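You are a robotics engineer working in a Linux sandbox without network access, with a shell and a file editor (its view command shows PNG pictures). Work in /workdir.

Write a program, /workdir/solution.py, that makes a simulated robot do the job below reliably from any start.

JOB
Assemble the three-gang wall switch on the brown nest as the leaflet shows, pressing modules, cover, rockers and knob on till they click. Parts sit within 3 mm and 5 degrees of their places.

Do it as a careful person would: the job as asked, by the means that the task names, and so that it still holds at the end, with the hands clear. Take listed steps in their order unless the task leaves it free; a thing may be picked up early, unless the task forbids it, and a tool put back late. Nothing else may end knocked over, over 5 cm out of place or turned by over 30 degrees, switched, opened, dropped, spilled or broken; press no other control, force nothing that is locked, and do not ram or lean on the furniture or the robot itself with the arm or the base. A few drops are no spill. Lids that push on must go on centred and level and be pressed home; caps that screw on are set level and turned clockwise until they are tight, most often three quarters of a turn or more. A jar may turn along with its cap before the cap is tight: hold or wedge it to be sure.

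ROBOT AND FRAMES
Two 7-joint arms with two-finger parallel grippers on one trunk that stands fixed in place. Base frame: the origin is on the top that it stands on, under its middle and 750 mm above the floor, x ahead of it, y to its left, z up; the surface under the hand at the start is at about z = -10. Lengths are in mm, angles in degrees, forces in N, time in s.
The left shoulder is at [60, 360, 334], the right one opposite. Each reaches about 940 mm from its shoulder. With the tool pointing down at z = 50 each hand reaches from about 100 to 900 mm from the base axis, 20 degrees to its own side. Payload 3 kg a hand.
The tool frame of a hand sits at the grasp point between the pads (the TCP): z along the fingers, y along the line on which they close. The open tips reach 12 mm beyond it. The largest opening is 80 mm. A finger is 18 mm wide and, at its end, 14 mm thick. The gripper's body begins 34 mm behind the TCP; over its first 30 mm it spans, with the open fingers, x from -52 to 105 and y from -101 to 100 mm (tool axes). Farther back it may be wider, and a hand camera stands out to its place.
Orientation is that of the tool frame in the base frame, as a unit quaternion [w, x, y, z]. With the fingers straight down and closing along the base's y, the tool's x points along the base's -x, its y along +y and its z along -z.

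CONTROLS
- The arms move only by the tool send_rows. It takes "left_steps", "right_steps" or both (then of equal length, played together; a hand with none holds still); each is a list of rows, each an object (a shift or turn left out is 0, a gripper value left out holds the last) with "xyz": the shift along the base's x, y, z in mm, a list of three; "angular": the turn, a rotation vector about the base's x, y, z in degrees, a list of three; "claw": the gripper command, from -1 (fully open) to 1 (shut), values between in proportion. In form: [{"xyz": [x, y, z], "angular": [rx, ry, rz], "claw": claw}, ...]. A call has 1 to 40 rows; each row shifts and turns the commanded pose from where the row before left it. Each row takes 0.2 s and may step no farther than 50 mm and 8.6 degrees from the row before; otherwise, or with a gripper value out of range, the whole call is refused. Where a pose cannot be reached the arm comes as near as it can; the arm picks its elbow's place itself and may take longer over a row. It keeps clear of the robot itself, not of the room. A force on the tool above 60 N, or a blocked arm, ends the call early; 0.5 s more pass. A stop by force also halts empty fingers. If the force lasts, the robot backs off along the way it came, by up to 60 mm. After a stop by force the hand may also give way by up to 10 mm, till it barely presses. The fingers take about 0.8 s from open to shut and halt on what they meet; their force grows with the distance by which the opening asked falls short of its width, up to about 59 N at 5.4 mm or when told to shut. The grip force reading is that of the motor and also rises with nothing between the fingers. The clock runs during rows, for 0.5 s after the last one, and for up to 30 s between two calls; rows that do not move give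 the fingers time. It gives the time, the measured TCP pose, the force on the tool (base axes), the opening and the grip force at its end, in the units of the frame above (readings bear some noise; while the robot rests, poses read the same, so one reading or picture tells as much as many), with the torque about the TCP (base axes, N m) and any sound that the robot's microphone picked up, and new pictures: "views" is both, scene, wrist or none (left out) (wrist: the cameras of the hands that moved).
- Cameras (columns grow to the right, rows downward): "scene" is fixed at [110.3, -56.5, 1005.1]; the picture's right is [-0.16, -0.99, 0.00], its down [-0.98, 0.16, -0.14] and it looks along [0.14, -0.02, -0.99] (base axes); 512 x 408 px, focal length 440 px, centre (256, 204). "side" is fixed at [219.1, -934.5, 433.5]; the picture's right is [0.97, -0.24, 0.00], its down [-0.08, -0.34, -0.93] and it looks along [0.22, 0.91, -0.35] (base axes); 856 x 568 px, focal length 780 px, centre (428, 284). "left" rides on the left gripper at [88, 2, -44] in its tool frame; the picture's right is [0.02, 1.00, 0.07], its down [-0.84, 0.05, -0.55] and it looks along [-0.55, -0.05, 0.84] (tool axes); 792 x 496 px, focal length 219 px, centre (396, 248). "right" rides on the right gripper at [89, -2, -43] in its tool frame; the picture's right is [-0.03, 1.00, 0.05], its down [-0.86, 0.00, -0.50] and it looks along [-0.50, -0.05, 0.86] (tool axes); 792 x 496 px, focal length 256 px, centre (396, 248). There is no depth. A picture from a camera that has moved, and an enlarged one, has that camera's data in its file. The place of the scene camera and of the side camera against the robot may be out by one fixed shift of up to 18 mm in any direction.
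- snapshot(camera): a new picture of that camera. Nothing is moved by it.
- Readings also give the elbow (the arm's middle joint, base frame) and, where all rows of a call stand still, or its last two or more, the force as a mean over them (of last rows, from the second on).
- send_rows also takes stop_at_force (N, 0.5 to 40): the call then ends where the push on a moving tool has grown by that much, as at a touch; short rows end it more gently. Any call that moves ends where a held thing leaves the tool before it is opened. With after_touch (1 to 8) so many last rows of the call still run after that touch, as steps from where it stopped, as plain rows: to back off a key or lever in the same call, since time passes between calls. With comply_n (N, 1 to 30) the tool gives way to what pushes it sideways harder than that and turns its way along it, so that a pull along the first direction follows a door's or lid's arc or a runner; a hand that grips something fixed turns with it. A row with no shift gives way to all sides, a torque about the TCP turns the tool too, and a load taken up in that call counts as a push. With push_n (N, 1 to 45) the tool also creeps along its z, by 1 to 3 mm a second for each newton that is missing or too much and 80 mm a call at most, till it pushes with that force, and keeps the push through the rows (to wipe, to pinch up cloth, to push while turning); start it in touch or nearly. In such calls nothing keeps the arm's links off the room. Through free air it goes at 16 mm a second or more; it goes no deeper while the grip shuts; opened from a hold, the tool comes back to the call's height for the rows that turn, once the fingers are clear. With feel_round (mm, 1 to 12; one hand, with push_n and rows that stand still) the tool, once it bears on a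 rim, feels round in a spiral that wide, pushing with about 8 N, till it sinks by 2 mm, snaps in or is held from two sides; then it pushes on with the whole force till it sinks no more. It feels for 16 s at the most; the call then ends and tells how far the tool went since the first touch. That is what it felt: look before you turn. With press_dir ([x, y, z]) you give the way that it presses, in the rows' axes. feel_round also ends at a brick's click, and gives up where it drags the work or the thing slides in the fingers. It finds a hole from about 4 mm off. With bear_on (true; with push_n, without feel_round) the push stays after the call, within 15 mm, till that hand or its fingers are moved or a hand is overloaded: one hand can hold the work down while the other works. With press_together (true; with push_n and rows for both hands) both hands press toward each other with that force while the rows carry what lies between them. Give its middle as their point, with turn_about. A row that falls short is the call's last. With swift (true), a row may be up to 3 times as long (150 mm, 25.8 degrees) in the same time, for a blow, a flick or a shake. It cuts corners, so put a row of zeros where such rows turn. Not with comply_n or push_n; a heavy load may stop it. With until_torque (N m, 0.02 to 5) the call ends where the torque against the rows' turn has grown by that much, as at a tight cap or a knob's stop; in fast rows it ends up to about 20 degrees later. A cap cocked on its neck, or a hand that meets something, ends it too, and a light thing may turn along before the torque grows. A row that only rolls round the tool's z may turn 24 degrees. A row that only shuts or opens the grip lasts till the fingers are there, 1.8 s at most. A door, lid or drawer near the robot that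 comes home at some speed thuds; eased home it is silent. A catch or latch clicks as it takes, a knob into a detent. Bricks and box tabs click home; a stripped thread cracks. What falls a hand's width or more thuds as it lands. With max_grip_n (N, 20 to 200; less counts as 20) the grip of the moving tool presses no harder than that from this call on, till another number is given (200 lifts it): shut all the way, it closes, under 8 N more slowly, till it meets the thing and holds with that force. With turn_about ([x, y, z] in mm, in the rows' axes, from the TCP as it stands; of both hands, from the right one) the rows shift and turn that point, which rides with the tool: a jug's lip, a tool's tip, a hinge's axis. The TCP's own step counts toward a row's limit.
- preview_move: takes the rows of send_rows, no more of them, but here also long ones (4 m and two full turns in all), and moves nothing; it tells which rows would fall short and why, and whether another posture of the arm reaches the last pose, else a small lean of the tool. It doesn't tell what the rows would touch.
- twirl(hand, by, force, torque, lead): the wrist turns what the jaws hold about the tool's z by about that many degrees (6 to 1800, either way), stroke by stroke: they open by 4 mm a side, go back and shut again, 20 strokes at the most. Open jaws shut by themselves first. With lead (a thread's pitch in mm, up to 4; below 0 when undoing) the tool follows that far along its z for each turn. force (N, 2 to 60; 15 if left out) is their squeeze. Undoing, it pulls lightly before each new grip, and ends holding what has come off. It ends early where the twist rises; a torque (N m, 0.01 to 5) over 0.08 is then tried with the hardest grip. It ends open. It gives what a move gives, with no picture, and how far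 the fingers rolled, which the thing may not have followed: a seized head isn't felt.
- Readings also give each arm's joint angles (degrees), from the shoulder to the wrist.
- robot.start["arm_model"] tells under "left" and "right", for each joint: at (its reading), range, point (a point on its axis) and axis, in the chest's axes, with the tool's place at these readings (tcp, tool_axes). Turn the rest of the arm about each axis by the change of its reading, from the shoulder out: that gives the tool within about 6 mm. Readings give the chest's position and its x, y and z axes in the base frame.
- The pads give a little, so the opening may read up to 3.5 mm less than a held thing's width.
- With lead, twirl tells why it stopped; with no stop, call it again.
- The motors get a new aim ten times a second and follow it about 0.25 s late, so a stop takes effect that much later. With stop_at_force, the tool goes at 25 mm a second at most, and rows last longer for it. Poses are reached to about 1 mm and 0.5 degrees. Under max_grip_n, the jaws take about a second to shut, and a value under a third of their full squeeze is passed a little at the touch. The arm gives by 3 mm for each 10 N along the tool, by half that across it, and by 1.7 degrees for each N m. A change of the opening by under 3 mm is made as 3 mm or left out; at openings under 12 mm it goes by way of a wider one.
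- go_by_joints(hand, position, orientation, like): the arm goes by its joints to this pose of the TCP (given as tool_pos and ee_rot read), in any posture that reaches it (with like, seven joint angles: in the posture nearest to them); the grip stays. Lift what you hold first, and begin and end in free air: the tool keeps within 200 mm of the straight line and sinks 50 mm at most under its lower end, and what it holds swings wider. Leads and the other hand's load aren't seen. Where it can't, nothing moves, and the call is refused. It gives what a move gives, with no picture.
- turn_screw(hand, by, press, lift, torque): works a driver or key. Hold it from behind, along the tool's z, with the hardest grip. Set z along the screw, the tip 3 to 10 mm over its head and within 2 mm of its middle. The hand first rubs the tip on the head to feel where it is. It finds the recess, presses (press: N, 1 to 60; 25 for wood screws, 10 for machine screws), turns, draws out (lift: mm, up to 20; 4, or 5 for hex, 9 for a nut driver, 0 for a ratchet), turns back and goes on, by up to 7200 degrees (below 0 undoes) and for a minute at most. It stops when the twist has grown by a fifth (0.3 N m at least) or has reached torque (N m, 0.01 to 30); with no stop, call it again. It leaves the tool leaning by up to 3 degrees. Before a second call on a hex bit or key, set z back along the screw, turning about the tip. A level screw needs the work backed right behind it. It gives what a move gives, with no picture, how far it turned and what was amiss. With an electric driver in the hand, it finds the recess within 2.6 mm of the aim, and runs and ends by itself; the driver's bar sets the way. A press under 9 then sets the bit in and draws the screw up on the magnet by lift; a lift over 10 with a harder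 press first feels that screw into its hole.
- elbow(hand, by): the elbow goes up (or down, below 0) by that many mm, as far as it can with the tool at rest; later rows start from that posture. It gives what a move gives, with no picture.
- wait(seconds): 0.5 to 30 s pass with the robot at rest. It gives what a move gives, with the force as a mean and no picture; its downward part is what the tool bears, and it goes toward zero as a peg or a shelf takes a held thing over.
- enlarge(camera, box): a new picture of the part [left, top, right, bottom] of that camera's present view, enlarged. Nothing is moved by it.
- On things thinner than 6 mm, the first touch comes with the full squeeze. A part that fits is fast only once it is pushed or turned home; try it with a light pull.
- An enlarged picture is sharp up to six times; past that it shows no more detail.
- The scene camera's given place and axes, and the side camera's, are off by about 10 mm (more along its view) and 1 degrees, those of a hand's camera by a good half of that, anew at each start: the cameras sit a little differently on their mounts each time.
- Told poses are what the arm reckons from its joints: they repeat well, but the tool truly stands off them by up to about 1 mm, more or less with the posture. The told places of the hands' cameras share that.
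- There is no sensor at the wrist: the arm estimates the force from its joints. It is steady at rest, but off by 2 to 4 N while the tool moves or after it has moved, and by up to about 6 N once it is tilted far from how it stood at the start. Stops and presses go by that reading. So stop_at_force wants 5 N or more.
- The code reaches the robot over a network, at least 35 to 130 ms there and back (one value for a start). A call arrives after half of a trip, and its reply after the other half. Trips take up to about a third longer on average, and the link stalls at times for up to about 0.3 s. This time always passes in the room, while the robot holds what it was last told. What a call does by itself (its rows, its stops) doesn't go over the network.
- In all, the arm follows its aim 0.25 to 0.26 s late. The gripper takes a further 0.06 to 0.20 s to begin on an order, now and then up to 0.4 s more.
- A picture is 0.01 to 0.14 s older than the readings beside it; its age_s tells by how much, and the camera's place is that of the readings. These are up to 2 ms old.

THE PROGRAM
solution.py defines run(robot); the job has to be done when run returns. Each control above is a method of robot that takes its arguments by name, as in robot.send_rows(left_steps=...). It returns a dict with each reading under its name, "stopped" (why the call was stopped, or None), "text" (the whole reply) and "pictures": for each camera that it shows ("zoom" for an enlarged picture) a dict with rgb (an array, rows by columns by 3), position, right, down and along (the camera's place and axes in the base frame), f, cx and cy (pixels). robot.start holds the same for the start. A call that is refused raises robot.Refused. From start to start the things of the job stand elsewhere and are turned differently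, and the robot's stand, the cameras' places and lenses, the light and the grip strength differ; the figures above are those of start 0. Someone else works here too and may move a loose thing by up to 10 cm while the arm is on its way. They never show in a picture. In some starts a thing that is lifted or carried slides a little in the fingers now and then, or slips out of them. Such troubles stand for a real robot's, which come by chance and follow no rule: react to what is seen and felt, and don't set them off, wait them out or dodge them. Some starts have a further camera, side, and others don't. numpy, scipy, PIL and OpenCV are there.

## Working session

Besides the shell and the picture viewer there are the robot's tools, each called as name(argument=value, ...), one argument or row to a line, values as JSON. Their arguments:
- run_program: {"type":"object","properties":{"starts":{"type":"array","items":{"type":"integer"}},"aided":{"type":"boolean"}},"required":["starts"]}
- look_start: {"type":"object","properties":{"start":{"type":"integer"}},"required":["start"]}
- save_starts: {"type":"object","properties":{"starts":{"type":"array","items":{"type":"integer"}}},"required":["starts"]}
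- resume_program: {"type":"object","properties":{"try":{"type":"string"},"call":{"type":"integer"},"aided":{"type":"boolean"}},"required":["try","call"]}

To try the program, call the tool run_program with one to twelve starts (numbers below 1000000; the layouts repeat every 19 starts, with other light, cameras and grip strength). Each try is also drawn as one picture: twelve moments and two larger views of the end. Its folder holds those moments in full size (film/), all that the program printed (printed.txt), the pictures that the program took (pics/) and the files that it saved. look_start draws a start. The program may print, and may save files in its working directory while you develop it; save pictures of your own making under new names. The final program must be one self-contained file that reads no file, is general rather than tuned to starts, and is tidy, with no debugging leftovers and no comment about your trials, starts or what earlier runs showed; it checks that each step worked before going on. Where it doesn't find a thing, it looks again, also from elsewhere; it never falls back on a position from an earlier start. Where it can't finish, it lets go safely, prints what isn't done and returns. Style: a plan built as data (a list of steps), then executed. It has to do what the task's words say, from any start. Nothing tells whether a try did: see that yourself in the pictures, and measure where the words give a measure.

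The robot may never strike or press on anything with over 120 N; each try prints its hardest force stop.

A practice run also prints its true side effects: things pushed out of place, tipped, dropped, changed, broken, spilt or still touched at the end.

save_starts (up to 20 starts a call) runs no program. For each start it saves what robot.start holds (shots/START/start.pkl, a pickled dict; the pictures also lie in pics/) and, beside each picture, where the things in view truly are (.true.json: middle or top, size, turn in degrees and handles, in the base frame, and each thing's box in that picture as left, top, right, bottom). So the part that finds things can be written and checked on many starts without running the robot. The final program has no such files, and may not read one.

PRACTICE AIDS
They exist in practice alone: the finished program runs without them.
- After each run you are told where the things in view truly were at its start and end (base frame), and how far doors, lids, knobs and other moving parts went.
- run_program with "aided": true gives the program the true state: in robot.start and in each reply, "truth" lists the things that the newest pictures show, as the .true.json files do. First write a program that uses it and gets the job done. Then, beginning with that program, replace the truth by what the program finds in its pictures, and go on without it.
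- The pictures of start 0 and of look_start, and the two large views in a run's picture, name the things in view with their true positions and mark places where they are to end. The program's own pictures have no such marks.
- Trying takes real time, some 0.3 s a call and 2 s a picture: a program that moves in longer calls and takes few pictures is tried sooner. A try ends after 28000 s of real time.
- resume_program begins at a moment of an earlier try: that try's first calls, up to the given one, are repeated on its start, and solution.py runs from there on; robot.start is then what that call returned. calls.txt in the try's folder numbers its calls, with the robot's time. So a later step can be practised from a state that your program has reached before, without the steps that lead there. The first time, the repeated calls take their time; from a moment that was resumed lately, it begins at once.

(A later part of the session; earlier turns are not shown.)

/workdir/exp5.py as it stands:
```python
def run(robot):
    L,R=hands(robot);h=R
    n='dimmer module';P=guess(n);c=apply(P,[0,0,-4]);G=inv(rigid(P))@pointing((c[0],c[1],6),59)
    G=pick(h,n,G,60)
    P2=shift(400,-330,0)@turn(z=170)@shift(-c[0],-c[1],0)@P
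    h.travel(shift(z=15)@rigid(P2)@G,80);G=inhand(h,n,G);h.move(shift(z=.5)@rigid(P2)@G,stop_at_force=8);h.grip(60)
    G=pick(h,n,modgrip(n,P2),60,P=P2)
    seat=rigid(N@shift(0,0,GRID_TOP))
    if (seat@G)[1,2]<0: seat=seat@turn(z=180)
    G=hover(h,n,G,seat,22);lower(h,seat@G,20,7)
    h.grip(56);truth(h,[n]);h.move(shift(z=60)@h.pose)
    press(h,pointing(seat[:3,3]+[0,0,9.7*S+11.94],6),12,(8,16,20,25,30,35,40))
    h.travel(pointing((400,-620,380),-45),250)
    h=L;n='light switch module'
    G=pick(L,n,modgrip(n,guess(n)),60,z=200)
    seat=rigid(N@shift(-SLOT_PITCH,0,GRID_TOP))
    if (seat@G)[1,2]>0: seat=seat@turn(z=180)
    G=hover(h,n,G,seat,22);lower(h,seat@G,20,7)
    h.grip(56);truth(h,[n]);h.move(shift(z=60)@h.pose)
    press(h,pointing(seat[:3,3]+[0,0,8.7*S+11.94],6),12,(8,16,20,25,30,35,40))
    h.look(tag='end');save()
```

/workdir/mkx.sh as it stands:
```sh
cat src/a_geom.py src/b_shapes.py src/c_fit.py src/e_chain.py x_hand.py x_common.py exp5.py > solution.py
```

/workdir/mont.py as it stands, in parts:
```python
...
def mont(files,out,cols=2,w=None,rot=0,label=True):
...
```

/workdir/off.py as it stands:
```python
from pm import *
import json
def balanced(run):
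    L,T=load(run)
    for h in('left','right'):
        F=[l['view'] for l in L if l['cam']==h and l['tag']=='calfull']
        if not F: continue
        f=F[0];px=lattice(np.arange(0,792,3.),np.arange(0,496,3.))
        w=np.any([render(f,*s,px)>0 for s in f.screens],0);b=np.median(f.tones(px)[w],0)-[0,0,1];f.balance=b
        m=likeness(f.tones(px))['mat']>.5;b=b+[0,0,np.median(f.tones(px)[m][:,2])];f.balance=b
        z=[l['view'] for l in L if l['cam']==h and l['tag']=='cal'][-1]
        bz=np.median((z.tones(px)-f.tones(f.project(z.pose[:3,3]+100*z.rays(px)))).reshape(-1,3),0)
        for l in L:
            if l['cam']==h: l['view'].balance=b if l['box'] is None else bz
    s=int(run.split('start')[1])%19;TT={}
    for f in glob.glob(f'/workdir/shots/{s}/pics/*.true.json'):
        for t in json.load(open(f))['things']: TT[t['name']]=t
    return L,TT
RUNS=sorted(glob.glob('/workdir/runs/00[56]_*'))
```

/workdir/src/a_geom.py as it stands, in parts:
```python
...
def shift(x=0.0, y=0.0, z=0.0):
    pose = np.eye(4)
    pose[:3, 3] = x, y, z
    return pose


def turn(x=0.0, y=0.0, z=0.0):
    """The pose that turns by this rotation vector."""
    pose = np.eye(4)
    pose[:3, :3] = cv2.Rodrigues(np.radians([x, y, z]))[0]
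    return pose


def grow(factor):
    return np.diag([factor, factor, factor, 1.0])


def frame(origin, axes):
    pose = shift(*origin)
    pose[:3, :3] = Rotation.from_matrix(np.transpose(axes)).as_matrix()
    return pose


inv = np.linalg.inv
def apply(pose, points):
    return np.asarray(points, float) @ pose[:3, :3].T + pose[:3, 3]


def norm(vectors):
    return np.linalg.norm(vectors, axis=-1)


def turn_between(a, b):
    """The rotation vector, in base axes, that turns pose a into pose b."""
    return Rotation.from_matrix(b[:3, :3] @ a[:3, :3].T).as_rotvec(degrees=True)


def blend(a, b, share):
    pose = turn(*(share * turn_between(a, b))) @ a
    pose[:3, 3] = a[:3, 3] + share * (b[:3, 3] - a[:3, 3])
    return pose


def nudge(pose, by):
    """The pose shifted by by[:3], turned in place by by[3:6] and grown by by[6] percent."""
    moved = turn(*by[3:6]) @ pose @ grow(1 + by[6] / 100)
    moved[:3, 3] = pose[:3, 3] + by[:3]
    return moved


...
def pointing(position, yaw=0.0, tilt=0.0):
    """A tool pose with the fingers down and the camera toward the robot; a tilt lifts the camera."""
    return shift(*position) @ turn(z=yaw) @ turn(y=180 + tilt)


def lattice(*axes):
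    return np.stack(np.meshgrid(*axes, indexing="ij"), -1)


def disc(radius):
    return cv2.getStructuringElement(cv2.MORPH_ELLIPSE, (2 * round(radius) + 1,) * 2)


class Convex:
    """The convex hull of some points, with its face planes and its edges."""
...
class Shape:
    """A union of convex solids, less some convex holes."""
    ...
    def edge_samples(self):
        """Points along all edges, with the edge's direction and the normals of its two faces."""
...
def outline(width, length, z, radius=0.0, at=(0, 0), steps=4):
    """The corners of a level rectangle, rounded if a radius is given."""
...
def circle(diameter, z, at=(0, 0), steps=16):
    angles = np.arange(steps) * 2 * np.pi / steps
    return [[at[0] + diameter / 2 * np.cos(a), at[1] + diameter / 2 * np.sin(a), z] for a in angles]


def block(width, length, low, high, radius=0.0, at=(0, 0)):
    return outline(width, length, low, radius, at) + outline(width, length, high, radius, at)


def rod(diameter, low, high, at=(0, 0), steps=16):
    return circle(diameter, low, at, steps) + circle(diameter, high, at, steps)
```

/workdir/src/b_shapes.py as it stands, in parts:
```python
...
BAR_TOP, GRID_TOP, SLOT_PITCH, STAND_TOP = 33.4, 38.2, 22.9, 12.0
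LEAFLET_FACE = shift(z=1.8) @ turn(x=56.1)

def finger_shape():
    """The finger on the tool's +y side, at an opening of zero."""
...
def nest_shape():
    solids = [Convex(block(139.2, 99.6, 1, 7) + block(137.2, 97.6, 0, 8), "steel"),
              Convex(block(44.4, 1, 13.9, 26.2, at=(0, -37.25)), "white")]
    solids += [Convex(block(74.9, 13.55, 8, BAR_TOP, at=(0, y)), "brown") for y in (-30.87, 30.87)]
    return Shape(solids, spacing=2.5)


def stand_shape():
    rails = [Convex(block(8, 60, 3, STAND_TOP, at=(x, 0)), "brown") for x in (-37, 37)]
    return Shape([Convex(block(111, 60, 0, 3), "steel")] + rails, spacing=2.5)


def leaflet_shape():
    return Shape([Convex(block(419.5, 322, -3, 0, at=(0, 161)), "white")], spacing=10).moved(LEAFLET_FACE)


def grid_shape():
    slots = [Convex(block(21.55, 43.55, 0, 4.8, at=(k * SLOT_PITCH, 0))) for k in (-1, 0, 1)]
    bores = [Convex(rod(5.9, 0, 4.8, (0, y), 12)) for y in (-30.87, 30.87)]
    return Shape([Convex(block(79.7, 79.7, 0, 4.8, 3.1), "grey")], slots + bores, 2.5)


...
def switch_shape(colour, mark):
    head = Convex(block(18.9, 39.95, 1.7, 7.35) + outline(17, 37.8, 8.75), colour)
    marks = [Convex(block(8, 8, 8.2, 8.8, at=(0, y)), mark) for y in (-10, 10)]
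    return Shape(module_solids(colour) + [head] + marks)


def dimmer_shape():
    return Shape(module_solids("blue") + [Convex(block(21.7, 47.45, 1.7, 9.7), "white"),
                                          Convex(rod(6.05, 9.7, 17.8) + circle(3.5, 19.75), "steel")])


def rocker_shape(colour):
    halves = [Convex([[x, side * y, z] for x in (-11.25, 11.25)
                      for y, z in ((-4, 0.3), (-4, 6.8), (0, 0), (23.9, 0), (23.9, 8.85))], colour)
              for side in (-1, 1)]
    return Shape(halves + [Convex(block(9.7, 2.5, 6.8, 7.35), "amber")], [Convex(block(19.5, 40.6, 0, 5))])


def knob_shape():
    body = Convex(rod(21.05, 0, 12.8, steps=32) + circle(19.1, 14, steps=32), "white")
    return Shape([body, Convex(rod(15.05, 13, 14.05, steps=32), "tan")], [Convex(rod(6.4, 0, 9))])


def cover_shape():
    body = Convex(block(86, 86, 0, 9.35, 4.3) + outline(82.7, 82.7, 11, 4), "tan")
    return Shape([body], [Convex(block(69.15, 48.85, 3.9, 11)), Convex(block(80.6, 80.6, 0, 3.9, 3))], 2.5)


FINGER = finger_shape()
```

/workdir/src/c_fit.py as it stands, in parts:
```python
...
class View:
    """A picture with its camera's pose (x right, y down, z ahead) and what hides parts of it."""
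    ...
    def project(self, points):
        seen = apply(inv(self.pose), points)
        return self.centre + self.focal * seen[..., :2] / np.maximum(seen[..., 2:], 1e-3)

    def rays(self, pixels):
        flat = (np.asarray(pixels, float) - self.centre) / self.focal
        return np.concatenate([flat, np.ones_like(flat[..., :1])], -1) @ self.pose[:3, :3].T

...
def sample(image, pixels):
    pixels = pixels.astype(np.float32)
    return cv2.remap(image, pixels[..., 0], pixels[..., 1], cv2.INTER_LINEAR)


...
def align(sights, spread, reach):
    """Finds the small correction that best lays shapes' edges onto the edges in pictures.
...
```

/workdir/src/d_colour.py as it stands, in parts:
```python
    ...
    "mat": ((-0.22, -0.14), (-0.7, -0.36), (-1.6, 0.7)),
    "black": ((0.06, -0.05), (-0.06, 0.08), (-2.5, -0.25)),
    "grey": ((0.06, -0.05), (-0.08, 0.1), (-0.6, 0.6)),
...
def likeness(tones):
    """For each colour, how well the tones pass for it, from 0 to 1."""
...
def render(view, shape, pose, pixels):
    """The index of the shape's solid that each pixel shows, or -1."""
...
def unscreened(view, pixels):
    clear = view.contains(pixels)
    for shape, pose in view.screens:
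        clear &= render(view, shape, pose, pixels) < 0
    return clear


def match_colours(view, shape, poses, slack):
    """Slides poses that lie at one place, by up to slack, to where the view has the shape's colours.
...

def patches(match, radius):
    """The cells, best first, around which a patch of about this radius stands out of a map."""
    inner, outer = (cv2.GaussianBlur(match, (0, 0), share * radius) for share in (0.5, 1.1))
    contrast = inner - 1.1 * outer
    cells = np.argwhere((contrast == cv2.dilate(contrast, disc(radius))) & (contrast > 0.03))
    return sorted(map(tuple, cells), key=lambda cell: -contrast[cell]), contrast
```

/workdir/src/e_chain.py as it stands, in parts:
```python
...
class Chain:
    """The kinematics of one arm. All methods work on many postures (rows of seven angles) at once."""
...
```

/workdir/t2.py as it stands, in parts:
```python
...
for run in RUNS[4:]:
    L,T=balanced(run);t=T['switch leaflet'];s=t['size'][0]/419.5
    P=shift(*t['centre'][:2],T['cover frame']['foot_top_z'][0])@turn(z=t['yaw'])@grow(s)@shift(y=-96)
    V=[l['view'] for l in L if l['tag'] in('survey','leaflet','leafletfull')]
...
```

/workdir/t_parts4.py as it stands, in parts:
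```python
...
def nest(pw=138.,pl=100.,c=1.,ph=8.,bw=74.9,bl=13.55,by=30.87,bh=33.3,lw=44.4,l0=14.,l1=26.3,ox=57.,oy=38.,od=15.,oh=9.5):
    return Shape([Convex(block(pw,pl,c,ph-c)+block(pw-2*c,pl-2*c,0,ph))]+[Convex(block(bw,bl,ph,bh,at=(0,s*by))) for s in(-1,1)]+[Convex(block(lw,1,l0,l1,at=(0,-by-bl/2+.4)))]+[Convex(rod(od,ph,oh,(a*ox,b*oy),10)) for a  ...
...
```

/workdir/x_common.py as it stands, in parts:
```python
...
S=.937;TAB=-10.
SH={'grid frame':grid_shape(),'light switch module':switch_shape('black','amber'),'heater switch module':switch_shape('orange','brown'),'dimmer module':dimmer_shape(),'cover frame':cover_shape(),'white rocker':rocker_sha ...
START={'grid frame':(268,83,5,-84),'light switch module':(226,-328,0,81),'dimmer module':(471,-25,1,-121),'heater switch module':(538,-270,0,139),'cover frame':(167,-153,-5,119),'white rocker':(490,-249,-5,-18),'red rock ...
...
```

View /workdir/v/a.png

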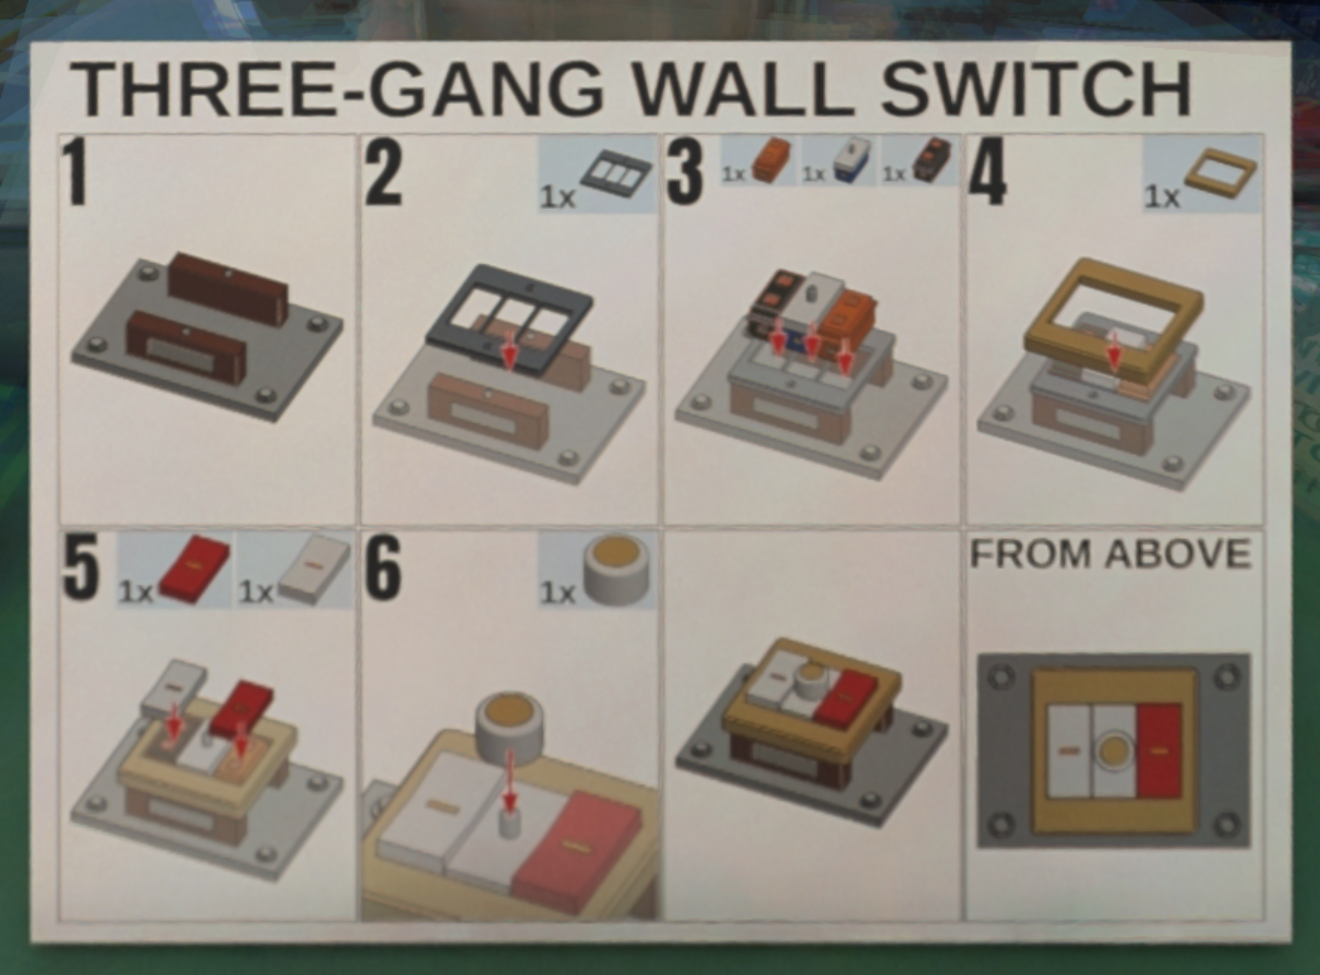

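```bash
cd /workdir && python3 - <<'E'
s=open('src/b_shapes.py').read()
s=s.replace("LEAFLET_FACE = shift(z=1.8) @ turn(x=56.1)","LEAFLET_FACE = shift(z=5) @ turn(x=60)")
s=s.replace("block(419.5, 322, -3, 0, at=(0, 161))","block(420, 300, -3, 0, at=(0, 150))")
s=s.replace('''FINGER = finger_shape()
''','''def box(*spans):
    return Convex(lattice(*spans).reshape(-1, 3))


FINGER = finger_shape()
KNUCKLE = Shape([box((-11, 11), (2, 27), (-37, -24))])
PALM_BOXES = (((-20, 20), (-101, 101), (-45, -34)), ((-30, 30), (-102, 102), (-100, -45)),
              ((-52, -26), (-13, 13), (-92, -48)))
PALM = Shape([box(*spans) for spans in PALM_BOXES])
EASEL = Shape([Convex(outline(424, 196, 0, at=(0, 96)) + outline(424, 8, 5, at=(0, 3))
                      + outline(424, 10, 266, at=(0, 154)))])
ARM_BASE = Shape([box((-167, 94), (-95, 95), (-25, 0)), Convex(rod(130, 0, 400)),
                  Convex(circle(146, 0) + outline(60, 185, 0, at=(-125, 0)) + circle(130, 140)
                         + outline(60, 120, 100, at=(-125, 0)))])
POST = Shape([Convex(rod(104, -25, 12)), Convex(rod(56, 0, 500))])


@dataclass(frozen=True)
class Pinch:
    """Two faces by which a part can be held. The fingertips should reach `bite` below its point."""
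    point: tuple
    axis: tuple
    width: float
    bite: float
    cost: float = 0.0


@dataclass(frozen=True)
class Push:
    """A way to press on a seated part: the fingers' yaw from the part's y, opening and sideways offset."""
    yaw: float
    opening: float
    offset: float = 0.0


@dataclass(eq=False)
class Thing:
    name: str
    shape: Shape
    badge: tuple = ()       # the colours of the patch by which it is spotted
    rests: tuple = ((0, 0),)    # the turns about its x and y with which it can lie
    pinches: tuple = ()
    pushes: tuple = ()
    drop: float = 0.0       # how far over its seat it may be let go
    folds: int = 2          # its symmetry about z
    pose: np.ndarray = None     # None while it is not known where it lies
    last_place: np.ndarray = None
    seated: bool = False

    @property
    def middle(self):
        return apply(self.pose, self.shape.middle)

    def alike(self, pose):
        return [pose @ turn(z=360 * k / self.folds) for k in range(self.folds)]


def make_things():
    x, y, z = np.eye(3)
    faces = ((0, 0), (0, 87), (0, 180), (87, 0))

    def module(name, shape, badge, top, width, rests, pushes):
        pinches = (Pinch((0, 0, 4), y, 47.7, 11), Pinch((0, 0, 6), x, width, 3.5, 1),
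                   *(Pinch((0, side * 13, (top - 18.2) / 2), z, top + 18.2, 9, 2) for side in (-1, 1)))
        return Thing(name, shape, (badge,), rests, pinches, pushes, drop=11.5)

    def rocker(colour):
        pinches = (Pinch((0, 0, 4.4), y, 47.8, 3.4), Pinch((0, 0, 4.4), x, 22.5, 3.4, 1))
        return Thing(f"{colour} rocker", rocker_shape(colour), (colour,), faces, pinches,
                     (Push(0, 14), Push(90, 0)), drop=6)

    on_switch = (Push(0, 10), Push(90, 0), Push(90, 0, 4.5))
    grid_pinches = (Pinch((0, 0, 2.4), x, 24.25, 8),
                    *(Pinch((0, side * 30.8, 2.4), y, 18.1, 8, 2) for side in (-1, 1)))
    cover_pinches = (*(Pinch((0, side * 33.7, 7), y, 18.6, 3.5) for side in (-1, 1)),
                     *(Pinch((side * 38.8, 0, 7), x, 8.4, 3.5, 0.5) for side in (-1, 1)))
    knob_pinches = tuple(Pinch((0, 0, 7), turn(z=yaw)[:3, 1], 21.05, 5.5) for yaw in range(0, 180, 30))
    things = (
        Thing("nest", nest_shape(), ("brown", "steel"), folds=1),
        Thing("cover frame", cover_shape(), ("tan",), faces[::2], cover_pinches,
              (Push(0, 54), Push(90, 72)), drop=11),
        Thing("grid frame", grid_shape(), ("grey", "steel"), pinches=grid_pinches, drop=0.5),
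        module("dimmer module", dimmer_shape(), "blue", 9.7, 21.7, faces + ((0, 135),),
               (Push(0, 12), Push(90, 10))),
        module("heater module", switch_shape("orange", "amber"), "orange", 8.75, 18.9, faces, on_switch),
        module("light module", switch_shape("black", "amber"), "black", 8.75, 18.9, faces, on_switch),
        rocker("red"),
        Thing("knob", knob_shape(), ("white", "tan"), faces[:3], knob_pinches,
              (Push(0, 0), Push(90, 0)), drop=3, folds=12),
        rocker("white"),
    )
    return {thing.name: thing for thing in things}
''')
open('src/b_shapes.py','w').write(s)
s=open('src/d_colour.py').read()
s=s.replace('''    "black": ((0.06''','''    "teal": ((-0.5, -0.03), (-1.6, -0.15), (-0.8, 1.2)),
    "black": ((0.06''')
s=s[:s.index('def patches')]+'''def agreement(view, shape, pose):
    return match_colours(view, shape, [pose], 0)[0][0]


def patches(match, others, radius):
    """The cells of a map, best first, around which a patch of about this radius stands alone."""
    contrast = cv2.GaussianBlur(match, (0, 0), 0.5 * radius) - cv2.GaussianBlur(others, (0, 0), 1.1 * radius)
    cells = np.argwhere((contrast == cv2.dilate(contrast, disc(radius))) & (contrast > 0.06))
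    return sorted(map(tuple, cells), key=lambda cell: -contrast[cell])


'''
open('src/d_colour.py','w').write(s)
E
cat > src/f_hand.py <<'E'
# ----------------------------------------------------------------------------------------------
# The hands and their cameras
# ----------------------------------------------------------------------------------------------

TIP, PAD_MIDDLE = 11.94, 3.25


class Trouble(Exception):
    """Something did not go as planned."""


class Link:
    """The robot's controls, its latest readings and the number of clicks that it has heard."""

    def __init__(self, robot):
        self.robot, self.readings, self.clicks = robot, dict(robot.start), 0

    def call(self, control, **arguments):
        try:
            reply = getattr(self.robot, control)(**arguments)
        except self.robot.Refused as refusal:
            raise Trouble(f"{control} was refused: {refusal}") from refusal
        self.readings.update(reply)
        self.clicks += any(sound in str(reply.get("heard")) for sound in ("snap", "click"))
        return reply


def camera_pose(picture):
    return frame(picture["position"], [picture[axis] for axis in ("right", "down", "along")])


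def skin(spans, spacing=17):
    """Points all over the faces of a box."""
    points = lattice(*(np.linspace(low, high, int((high - low) / spacing) + 2) for low, high in spans))
    outer = np.ones(points.shape[:3], bool)
    outer[1:-1, 1:-1, 1:-1] = False
    return points[outer]


def finger_poses(opening):
    return [turn(z=yaw) @ shift(y=opening / 2) for yaw in (0, 180)]


def finger_points(opening):
    points = np.vstack([FINGER.points, FINGER.edge_samples[0][::7], KNUCKLE.points])
    return np.vstack([apply(pose, points) for pose in finger_poses(opening)])


def row(a, b):
    return {"xyz": (b[:3, 3] - a[:3, 3]).tolist(), "angular": turn_between(a, b).tolist()}


def apart(a, b):
    """How far two poses lie apart, a degree counting as a millimetre."""
    return max(norm(a[:3, 3] - b[:3, 3]), norm(turn_between(a, b)))


class Hand:
    def __init__(self, link, side):
        self.link, self.side = link, side
        start = link.readings
        self.chain = Chain(start["arm_model"][side], frame(start["chest position"], start["chest axes"]))
        self.shoulder = self.chain.points[0]
        outward = np.sign(self.shoulder[1])
        self.parking = pointing(self.shoulder + [190, 260 * outward, 46], 45 * outward)
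        self.lens = start["pictures"][side]
        self.told_mount = self.mount = inv(self.pose) @ camera_pose(self.lens)
        self.balances = {side: 0.0, "zoom": 0.0}

    def reading(self, name):
        return np.array(self.link.readings[f"{self.side}_{name}"])

    @property
    def pose(self):
        return frame(self.reading("tool_pos"), Rotation.from_quat(np.roll(self.reading("ee_rot"), -1)).as_matrix().T)

    @property
    def opening(self):
        return float(self.reading("width"))

    @cached_property
    def body_points(self):
        """Points on the palm, the wrist and the camera, in the tool frame."""
        camera = apply(self.mount, skin(((-20, 20), (-17, 17), (-28, 0))))
        bracket = np.linspace([30, 0, -95], camera.mean(0), 5)
        return np.vstack([*map(skin, PALM_BOXES), camera, bracket,
                          *(circle(96, z, steps=12) for z in range(-260, -99, 32))])

    def send(self, rows, **options):
        """Plays the rows and tells why they were stopped, if they were."""
        for first in range(0, len(rows), 40):
            reply = self.link.call("send_rows", **{f"{self.side}_steps": rows[first:first + 40]}, **options)
            if reply["stopped"]:
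                return reply["stopped"]
        return None

    def rows(self, poses, pace):
        rows = []
        for a, b in itertools.pairwise([self.pose, *poses]):
            count = int(max(norm(b[:3, 3] - a[:3, 3]) / pace, norm(turn_between(a, b)) / 8.4)) + 1
            rows += [row(a, blend(a, b, 1 / count))] * count
        return rows

    def move(self, *poses, pace=35, within=2.0):
        """Goes through the poses in free air and comes to rest at the last one."""
        stopped = self.send(self.rows(poses, pace) + [{}])
        for _ in range(3):
            if stopped or apart(self.pose, poses[-1]) <= within:
                break
            stopped = self.send(self.rows(poses[-1:], pace))
        if stopped:
            raise Trouble(stopped)
        if apart(self.pose, poses[-1]) > within + 2:
            raise Trouble(f"the {self.side} hand fell short of its aim")

    def feel_toward(self, pose, pace, force):
        """Goes toward a pose till the push has grown by that force; tells whether it touched."""
        return self.send(self.rows([pose], pace), stop_at_force=force) is not None

    def rise(self, height):
        self.send(self.rows([shift(z=height) @ self.pose], 20))

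    def can_follow(self, poses):
        kept = [poses[index] for index in np.unique(np.linspace(0, len(poses) - 1, 40).round().astype(int))]
        rows = [row(a, b) for a, b in itertools.pairwise([self.pose, *kept])]
        try:
            return "every row is in reach" in self.link.call("preview_move", **{f"{self.side}_steps": rows})["text"]
        except Trouble:
            return False

    def set_opening(self, opening):
        if abs(opening - self.opening) > 1:
            self.send([{"claw": float(np.clip(1 - opening / 40, -1, 1))}, {}], max_grip_n=30)

    def view(self, picture, tool, balance=0.0):
        screens = [(shape, tool @ pose) for pose in finger_poses(self.opening) for shape in (FINGER, KNUCKLE)]
        return View(picture["rgb"], tool @ self.mount, picture["f"], (picture["cx"] - 0.5, picture["cy"] - 0.5),
                    screens + [(PALM, tool)], balance)

    def look(self, points=None, margin=0.0):
        """A new view from the hand's camera, enlarged to these points and a margin if they are given."""
        if points is None:
            name, reply = self.side, self.link.call("snapshot", camera=self.side)
        else:
            whole = self.view(self.lens, self.pose)
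            pixels = whole.project(np.vstack([points + margin * way for way in (*np.eye(3), *-np.eye(3))]))
            pixels = np.clip(pixels, 0, whole.size)
            half = whole.size / 2 * np.clip((np.ptp(pixels, axis=0) / whole.size).max(), 1 / 6, 1)
            centre = np.clip((pixels.min(0) + pixels.max(0)) / 2, half, whole.size - half)
            corners = np.concatenate([centre - half, centre + half]).round().astype(int).tolist()
            name, reply = "zoom", self.link.call("enlarge", camera=self.side, box=corners)
        picture = reply["pictures"][name]
        return self.view(picture, camera_pose(picture) @ inv(self.told_mount), self.balances[name])

    def calibrate(self):
        """Finds how the camera truly sits, and its colour cast, from the fingers seen against the mat."""
        sights = []
        for opening, groups in ((80, (slice(0, 1), slice(1, 2))), (30, (slice(0, 2),))):
            self.set_opening(opening)
            fingers = finger_poses(self.opening)
            for group in groups:
                view = self.look(np.vstack([apply(self.pose @ pose, FINGER.points) for pose in fingers[group]]), 14)
                view.pose, view.screens = np.eye(4), []
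                sights += [(view, FINGER, lambda by, pose=pose: inv(nudge(self.told_mount, by)) @ pose)
                           for pose in fingers]
        correction, quality = align(sights, (14, 14, 14, 1.2, 1.2, 1.2, 0), 14)
        if quality < 0.45:
            return False
        self.mount = nudge(self.told_mount, correction)
        whole, part = self.look(), sights[-1][0]
        part.pose = whole.pose
        pixels = lattice(*(np.arange(0.0, length, 3) for length in whole.size)).reshape(-1, 2)
        white = np.any([render(whole, FINGER, self.pose @ pose, pixels) > 0 for pose in fingers], 0)
        whole.balance = np.median(whole.tones(pixels[white]), 0) - [0, 0, 1]
        tones = whole.tones(pixels)
        whole.balance[2] += np.average(tones[:, 2], weights=likeness(tones)["mat"] + 1e-9)
        cast = np.median(part.tones(pixels) - whole.tones(whole.project(part.pose[:3, 3] + part.rays(pixels))), 0)
        self.balances = {self.side: whole.balance, "zoom": cast}
        return True


E
cat > src/g_bench.py <<'E'
# ----------------------------------------------------------------------------------------------
# What is known of the bench
# ----------------------------------------------------------------------------------------------

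CELL, COARSE = 2, 4
MAP_CORNER = np.array([-240, -1040])
MAP_PLACES = MAP_CORNER + CELL * lattice(np.arange(600) + 0.5, np.arange(1040) + 0.5)
COARSE_PLACES = MAP_PLACES[COARSE // 2::COARSE, COARSE // 2::COARSE]


def map_cells(points):
    cells = ((points[..., :2] - MAP_CORNER) / CELL).astype(int)
    return tuple(cells[..., axis].clip(0, MAP_PLACES.shape[axis] - 1) for axis in (0, 1))


def raise_map(heights, shape, pose):
    window = tuple(slice(cells.min(), cells.max() + 1) for cells in map_cells(apply(pose, shape.points)))
    tops = shape.heights(pose, MAP_PLACES[window].reshape(-1, 2))
    heights[window] = np.maximum(heights[window], tops.reshape(heights[window].shape))


class Relief:
    """How high things reach over each spot of the bench."""

    def __init__(self, heights):
        self.maps = {0: heights}

    def headroom(self, points, margin):
        """How far the lowest of each set of points stays over all that stands within a margin of it."""
        if margin not in self.maps:
            self.maps[margin] = cv2.dilate(self.maps[0], disc(margin / CELL))
        return (points[..., 2] - self.maps[margin][map_cells(points)]).min(-1)


class Bench:
    def __init__(self, hands):
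        self.things = make_things()
        self.nest = self.things["nest"]
        self.stand, self.leaflet = Thing("stand", stand_shape()), Thing("leaflet", leaflet_shape())
        self.table, self.size = -10.0, 1.0
        self.robot_parts = [(POST, np.eye(4))] + [(ARM_BASE, shift(*hand.shoulder[:2])) for hand in hands]
        self.bare = np.zeros(COARSE_PLACES.shape[:2], bool)
        self.ground = np.full(MAP_PLACES.shape[:2], 280, np.float32)

    def fixtures(self):
        return self.robot_parts + ([] if self.leaflet.pose is None else [(EASEL, self.leaflet.pose)])

    def small_things(self, but=None):
        return [(thing.shape, thing.pose) for thing in (*self.things.values(), self.stand)
                if thing.pose is not None and thing is not but]

    def note_bare_mat(self, view):
        pixels = view.project(np.insert(COARSE_PLACES, 2, self.table, -1))
        bare = (likeness(view.tones(pixels))["mat"] > 0.6) & unscreened(view, pixels)
        self.bare |= ndimage.binary_opening(bare, np.ones((3, 3)))

    def map_ground(self):
        """Maps what stays put. Whatever hides the mat and is not known counts as a stack of boxes."""
        ground = np.full(MAP_PLACES.shape[:2], self.table, np.float32)
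        for shape, pose in self.fixtures():
            raise_map(ground, shape, pose)
        self.ground = ground
        known = self.relief().maps[0][::COARSE, ::COARSE] > self.table + 1
        clutter = ndimage.binary_opening(~self.bare & ~ndimage.binary_dilation(known, disc(3)), disc(2))
        clutter = ndimage.binary_dilation(clutter, disc(2)) & ~self.bare & ~known
        ground[clutter.repeat(COARSE, 0).repeat(COARSE, 1)] = self.table + 135

    def relief(self, but=None):
        heights = self.ground.copy()
        for shape, pose in self.small_things(but):
            raise_map(heights, shape, pose)
        return Relief(heights)

    def free_spots(self, part, count):
        """Some places on the bare mat, between the part and the nest, where it can be set down."""
        rise = self.relief(part).maps[0][::COARSE, ::COARSE] - self.table
        room, wide_room = (ndimage.distance_transform_edt(rise < limit) * CELL * COARSE for limit in (1, 60))
        cost = (0.2 * norm(COARSE_PLACES - part.last_place[:2]) + 0.3 * norm(COARSE_PLACES - self.nest.middle[:2])
                + 0.2 * norm(COARSE_PLACES - [360, 0]) + 2 * np.maximum(160 - wide_room, 0))
        cost[room < part.shape.radius + 32] = np.inf
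        spots = []
        while len(spots) < count and np.isfinite(cost.min()):
            spots.append(COARSE_PLACES[np.unravel_index(cost.argmin(), cost.shape)])
            cost[norm(COARSE_PLACES - spots[-1]) < 130] = np.inf
        return spots


E
cat > t1.py <<'E'
from off import *
class FH:
    def __init__(s,y): s.shoulder=np.array([60,y,334.])
ims=[]
for run in RUNS[4:]:
    L,T=balanced(run);T['nest']=dict(centre=np.add(T['grid frame']['centre'],[68,-170,0]))
    T.update({'heater module':T['heater switch module'],'light module':T['light switch module'],'knob':T['dimmer knob']})
    B=Bench([FH(360),FH(-360)]);t=T['switch leaflet'];s=t['size'][0]/419.5
    B.leaflet.pose=shift(*t['centre'][:2],T['cover frame']['foot_top_z'][0])@turn(z=t['yaw'])@grow(s)@shift(y=-96)
    V=[l['view'] for l in L if l['tag']=='survey'];C={n:[] for n in B.things}
    for v in V:
        B.note_bare_mat(v)
        v.screens+=B.fixtures()+[(KNUCKLE,p) for _,p in v.screens]
        y=v.pose[1,3];P=lattice(np.arange(0,700,2.5),y+np.arange(-240,240,2.5),[5.])[:,:,0]
        px=v.project(P);lk=likeness(v.tones(px));cl=unscreened(v,px)
        if v is V[1]: ims.append((sample(v.rgb,px)*(.4+.6*cl[...,None])).astype(np.uint8))
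        for n,th in B.things.items():
            cells=patches(np.max([lk[k] for k in th.badge],0)*cl,(1-lk['mat'])*cl,th.shape.radius/2.5)
            d=[norm(P[k][:2]-T[n]['centre'][:2]) for k in cells]
            if abs(T[n]['centre'][1]-y)<200: C[n].append('%d/%d:%.0f'%(np.argmin(d),len(d),min(d)) if d else 'none')
    print(run[-8:],'  '.join(n[:2]+' '+','.join(c) for n,c in C.items()))
    B.map_ground();ims.append(cv2.applyColorMap(np.clip(B.ground[80:560,150:800]+20,0,255).astype(np.uint8),cv2.COLORMAP_JET)[...,::-1])
mont(ims[:10:2]+ims[1:10:2]+ims[11::2],'v/a.png',5,300,180,False)
E
python3 t1.py
```

```text
6_start1 ne 0/2:6  co none  gr 0/2:2  di none  he 0/1:4,0/1:3  li 0/1:1  re 0/1:6,0/1:5  kn 0/15:1  wh 0/4:0,3/5:3
_start10 ne 0/2:17,0/2:20  co 0/1:23  gr 0/2:4  di 0/1:7  he 0/1:2  li 0/1:7,0/1:6  re 0/1:3,0/1:2  kn 0/16:3  wh 0/3:1
_start11 ne 0/2:14,0/2:12  co 0/1:49  gr 0/2:5  di 0/2:13  he 0/1:4  li 0/1:1  re 0/1:2,0/1:3  kn 0/19:3  wh 1/8:2,0/3:4
_start14 ne 0/2:26,0/2:26  co 0/1:13  gr 0/1:3,0/2:4  di 0/1:11  he 0/1:2  li 0/1:3  re 0/1:3  kn 16/20:9,9/17:9  wh 1/6:2
_start19 ne 0/2:14,1/2:9  co 0/1:3  gr 0/2:1  di 0/1:12,0/1:10  he 0/1:1,0/1:1  li 0/1:1,0/1:1  re 0/1:2,0/1:4  kn 8/26:7,0/14:4  wh 1/8:5
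6_start2 ne 0/2:6,0/2:39  co 0/1:13  gr 0/3:6  di 0/1:13,0/1:13  he 0/1:3,0/1:1  li 0/1:2,0/1:1  re none,0/1:13  kn 0/33:2,0/20:2  wh 1/5:0
_start29 ne 0/2:17,0/2:18  co 0/1:21  gr 0/2:5  di 0/1:7  he 0/1:2  li 0/1:6,0/1:6  re 0/1:1,0/1:2  kn 0/17:1  wh 0/6:1
6_start3 ne 0/2:6  co 0/1:14  gr 0/3:2  di 0/1:8  he 0/1:2,0/1:2  li 0/1:3  re 0/1:4,0/1:1  kn 0/11:1  wh 1/5:3
6_start5 ne 0/2:8,0/1:12  co 0/1:12  gr 0/2:3  di 1/2:18,0/1:14  he 0/1:6,0/1:6  li 0/1:3,none  re 0/1:4,0/1:2  kn 0/27:2,0/13:3  wh 0/5:4
6_start6 ne 0/2:9  co 0/1:15  gr 0/4:4  di 0/1:10  he 0/1:4,0/1:4  li 0/1:3,0/1:3  re 0/1:1  kn 0/29:2  wh 1/6:3,0/6:2
```

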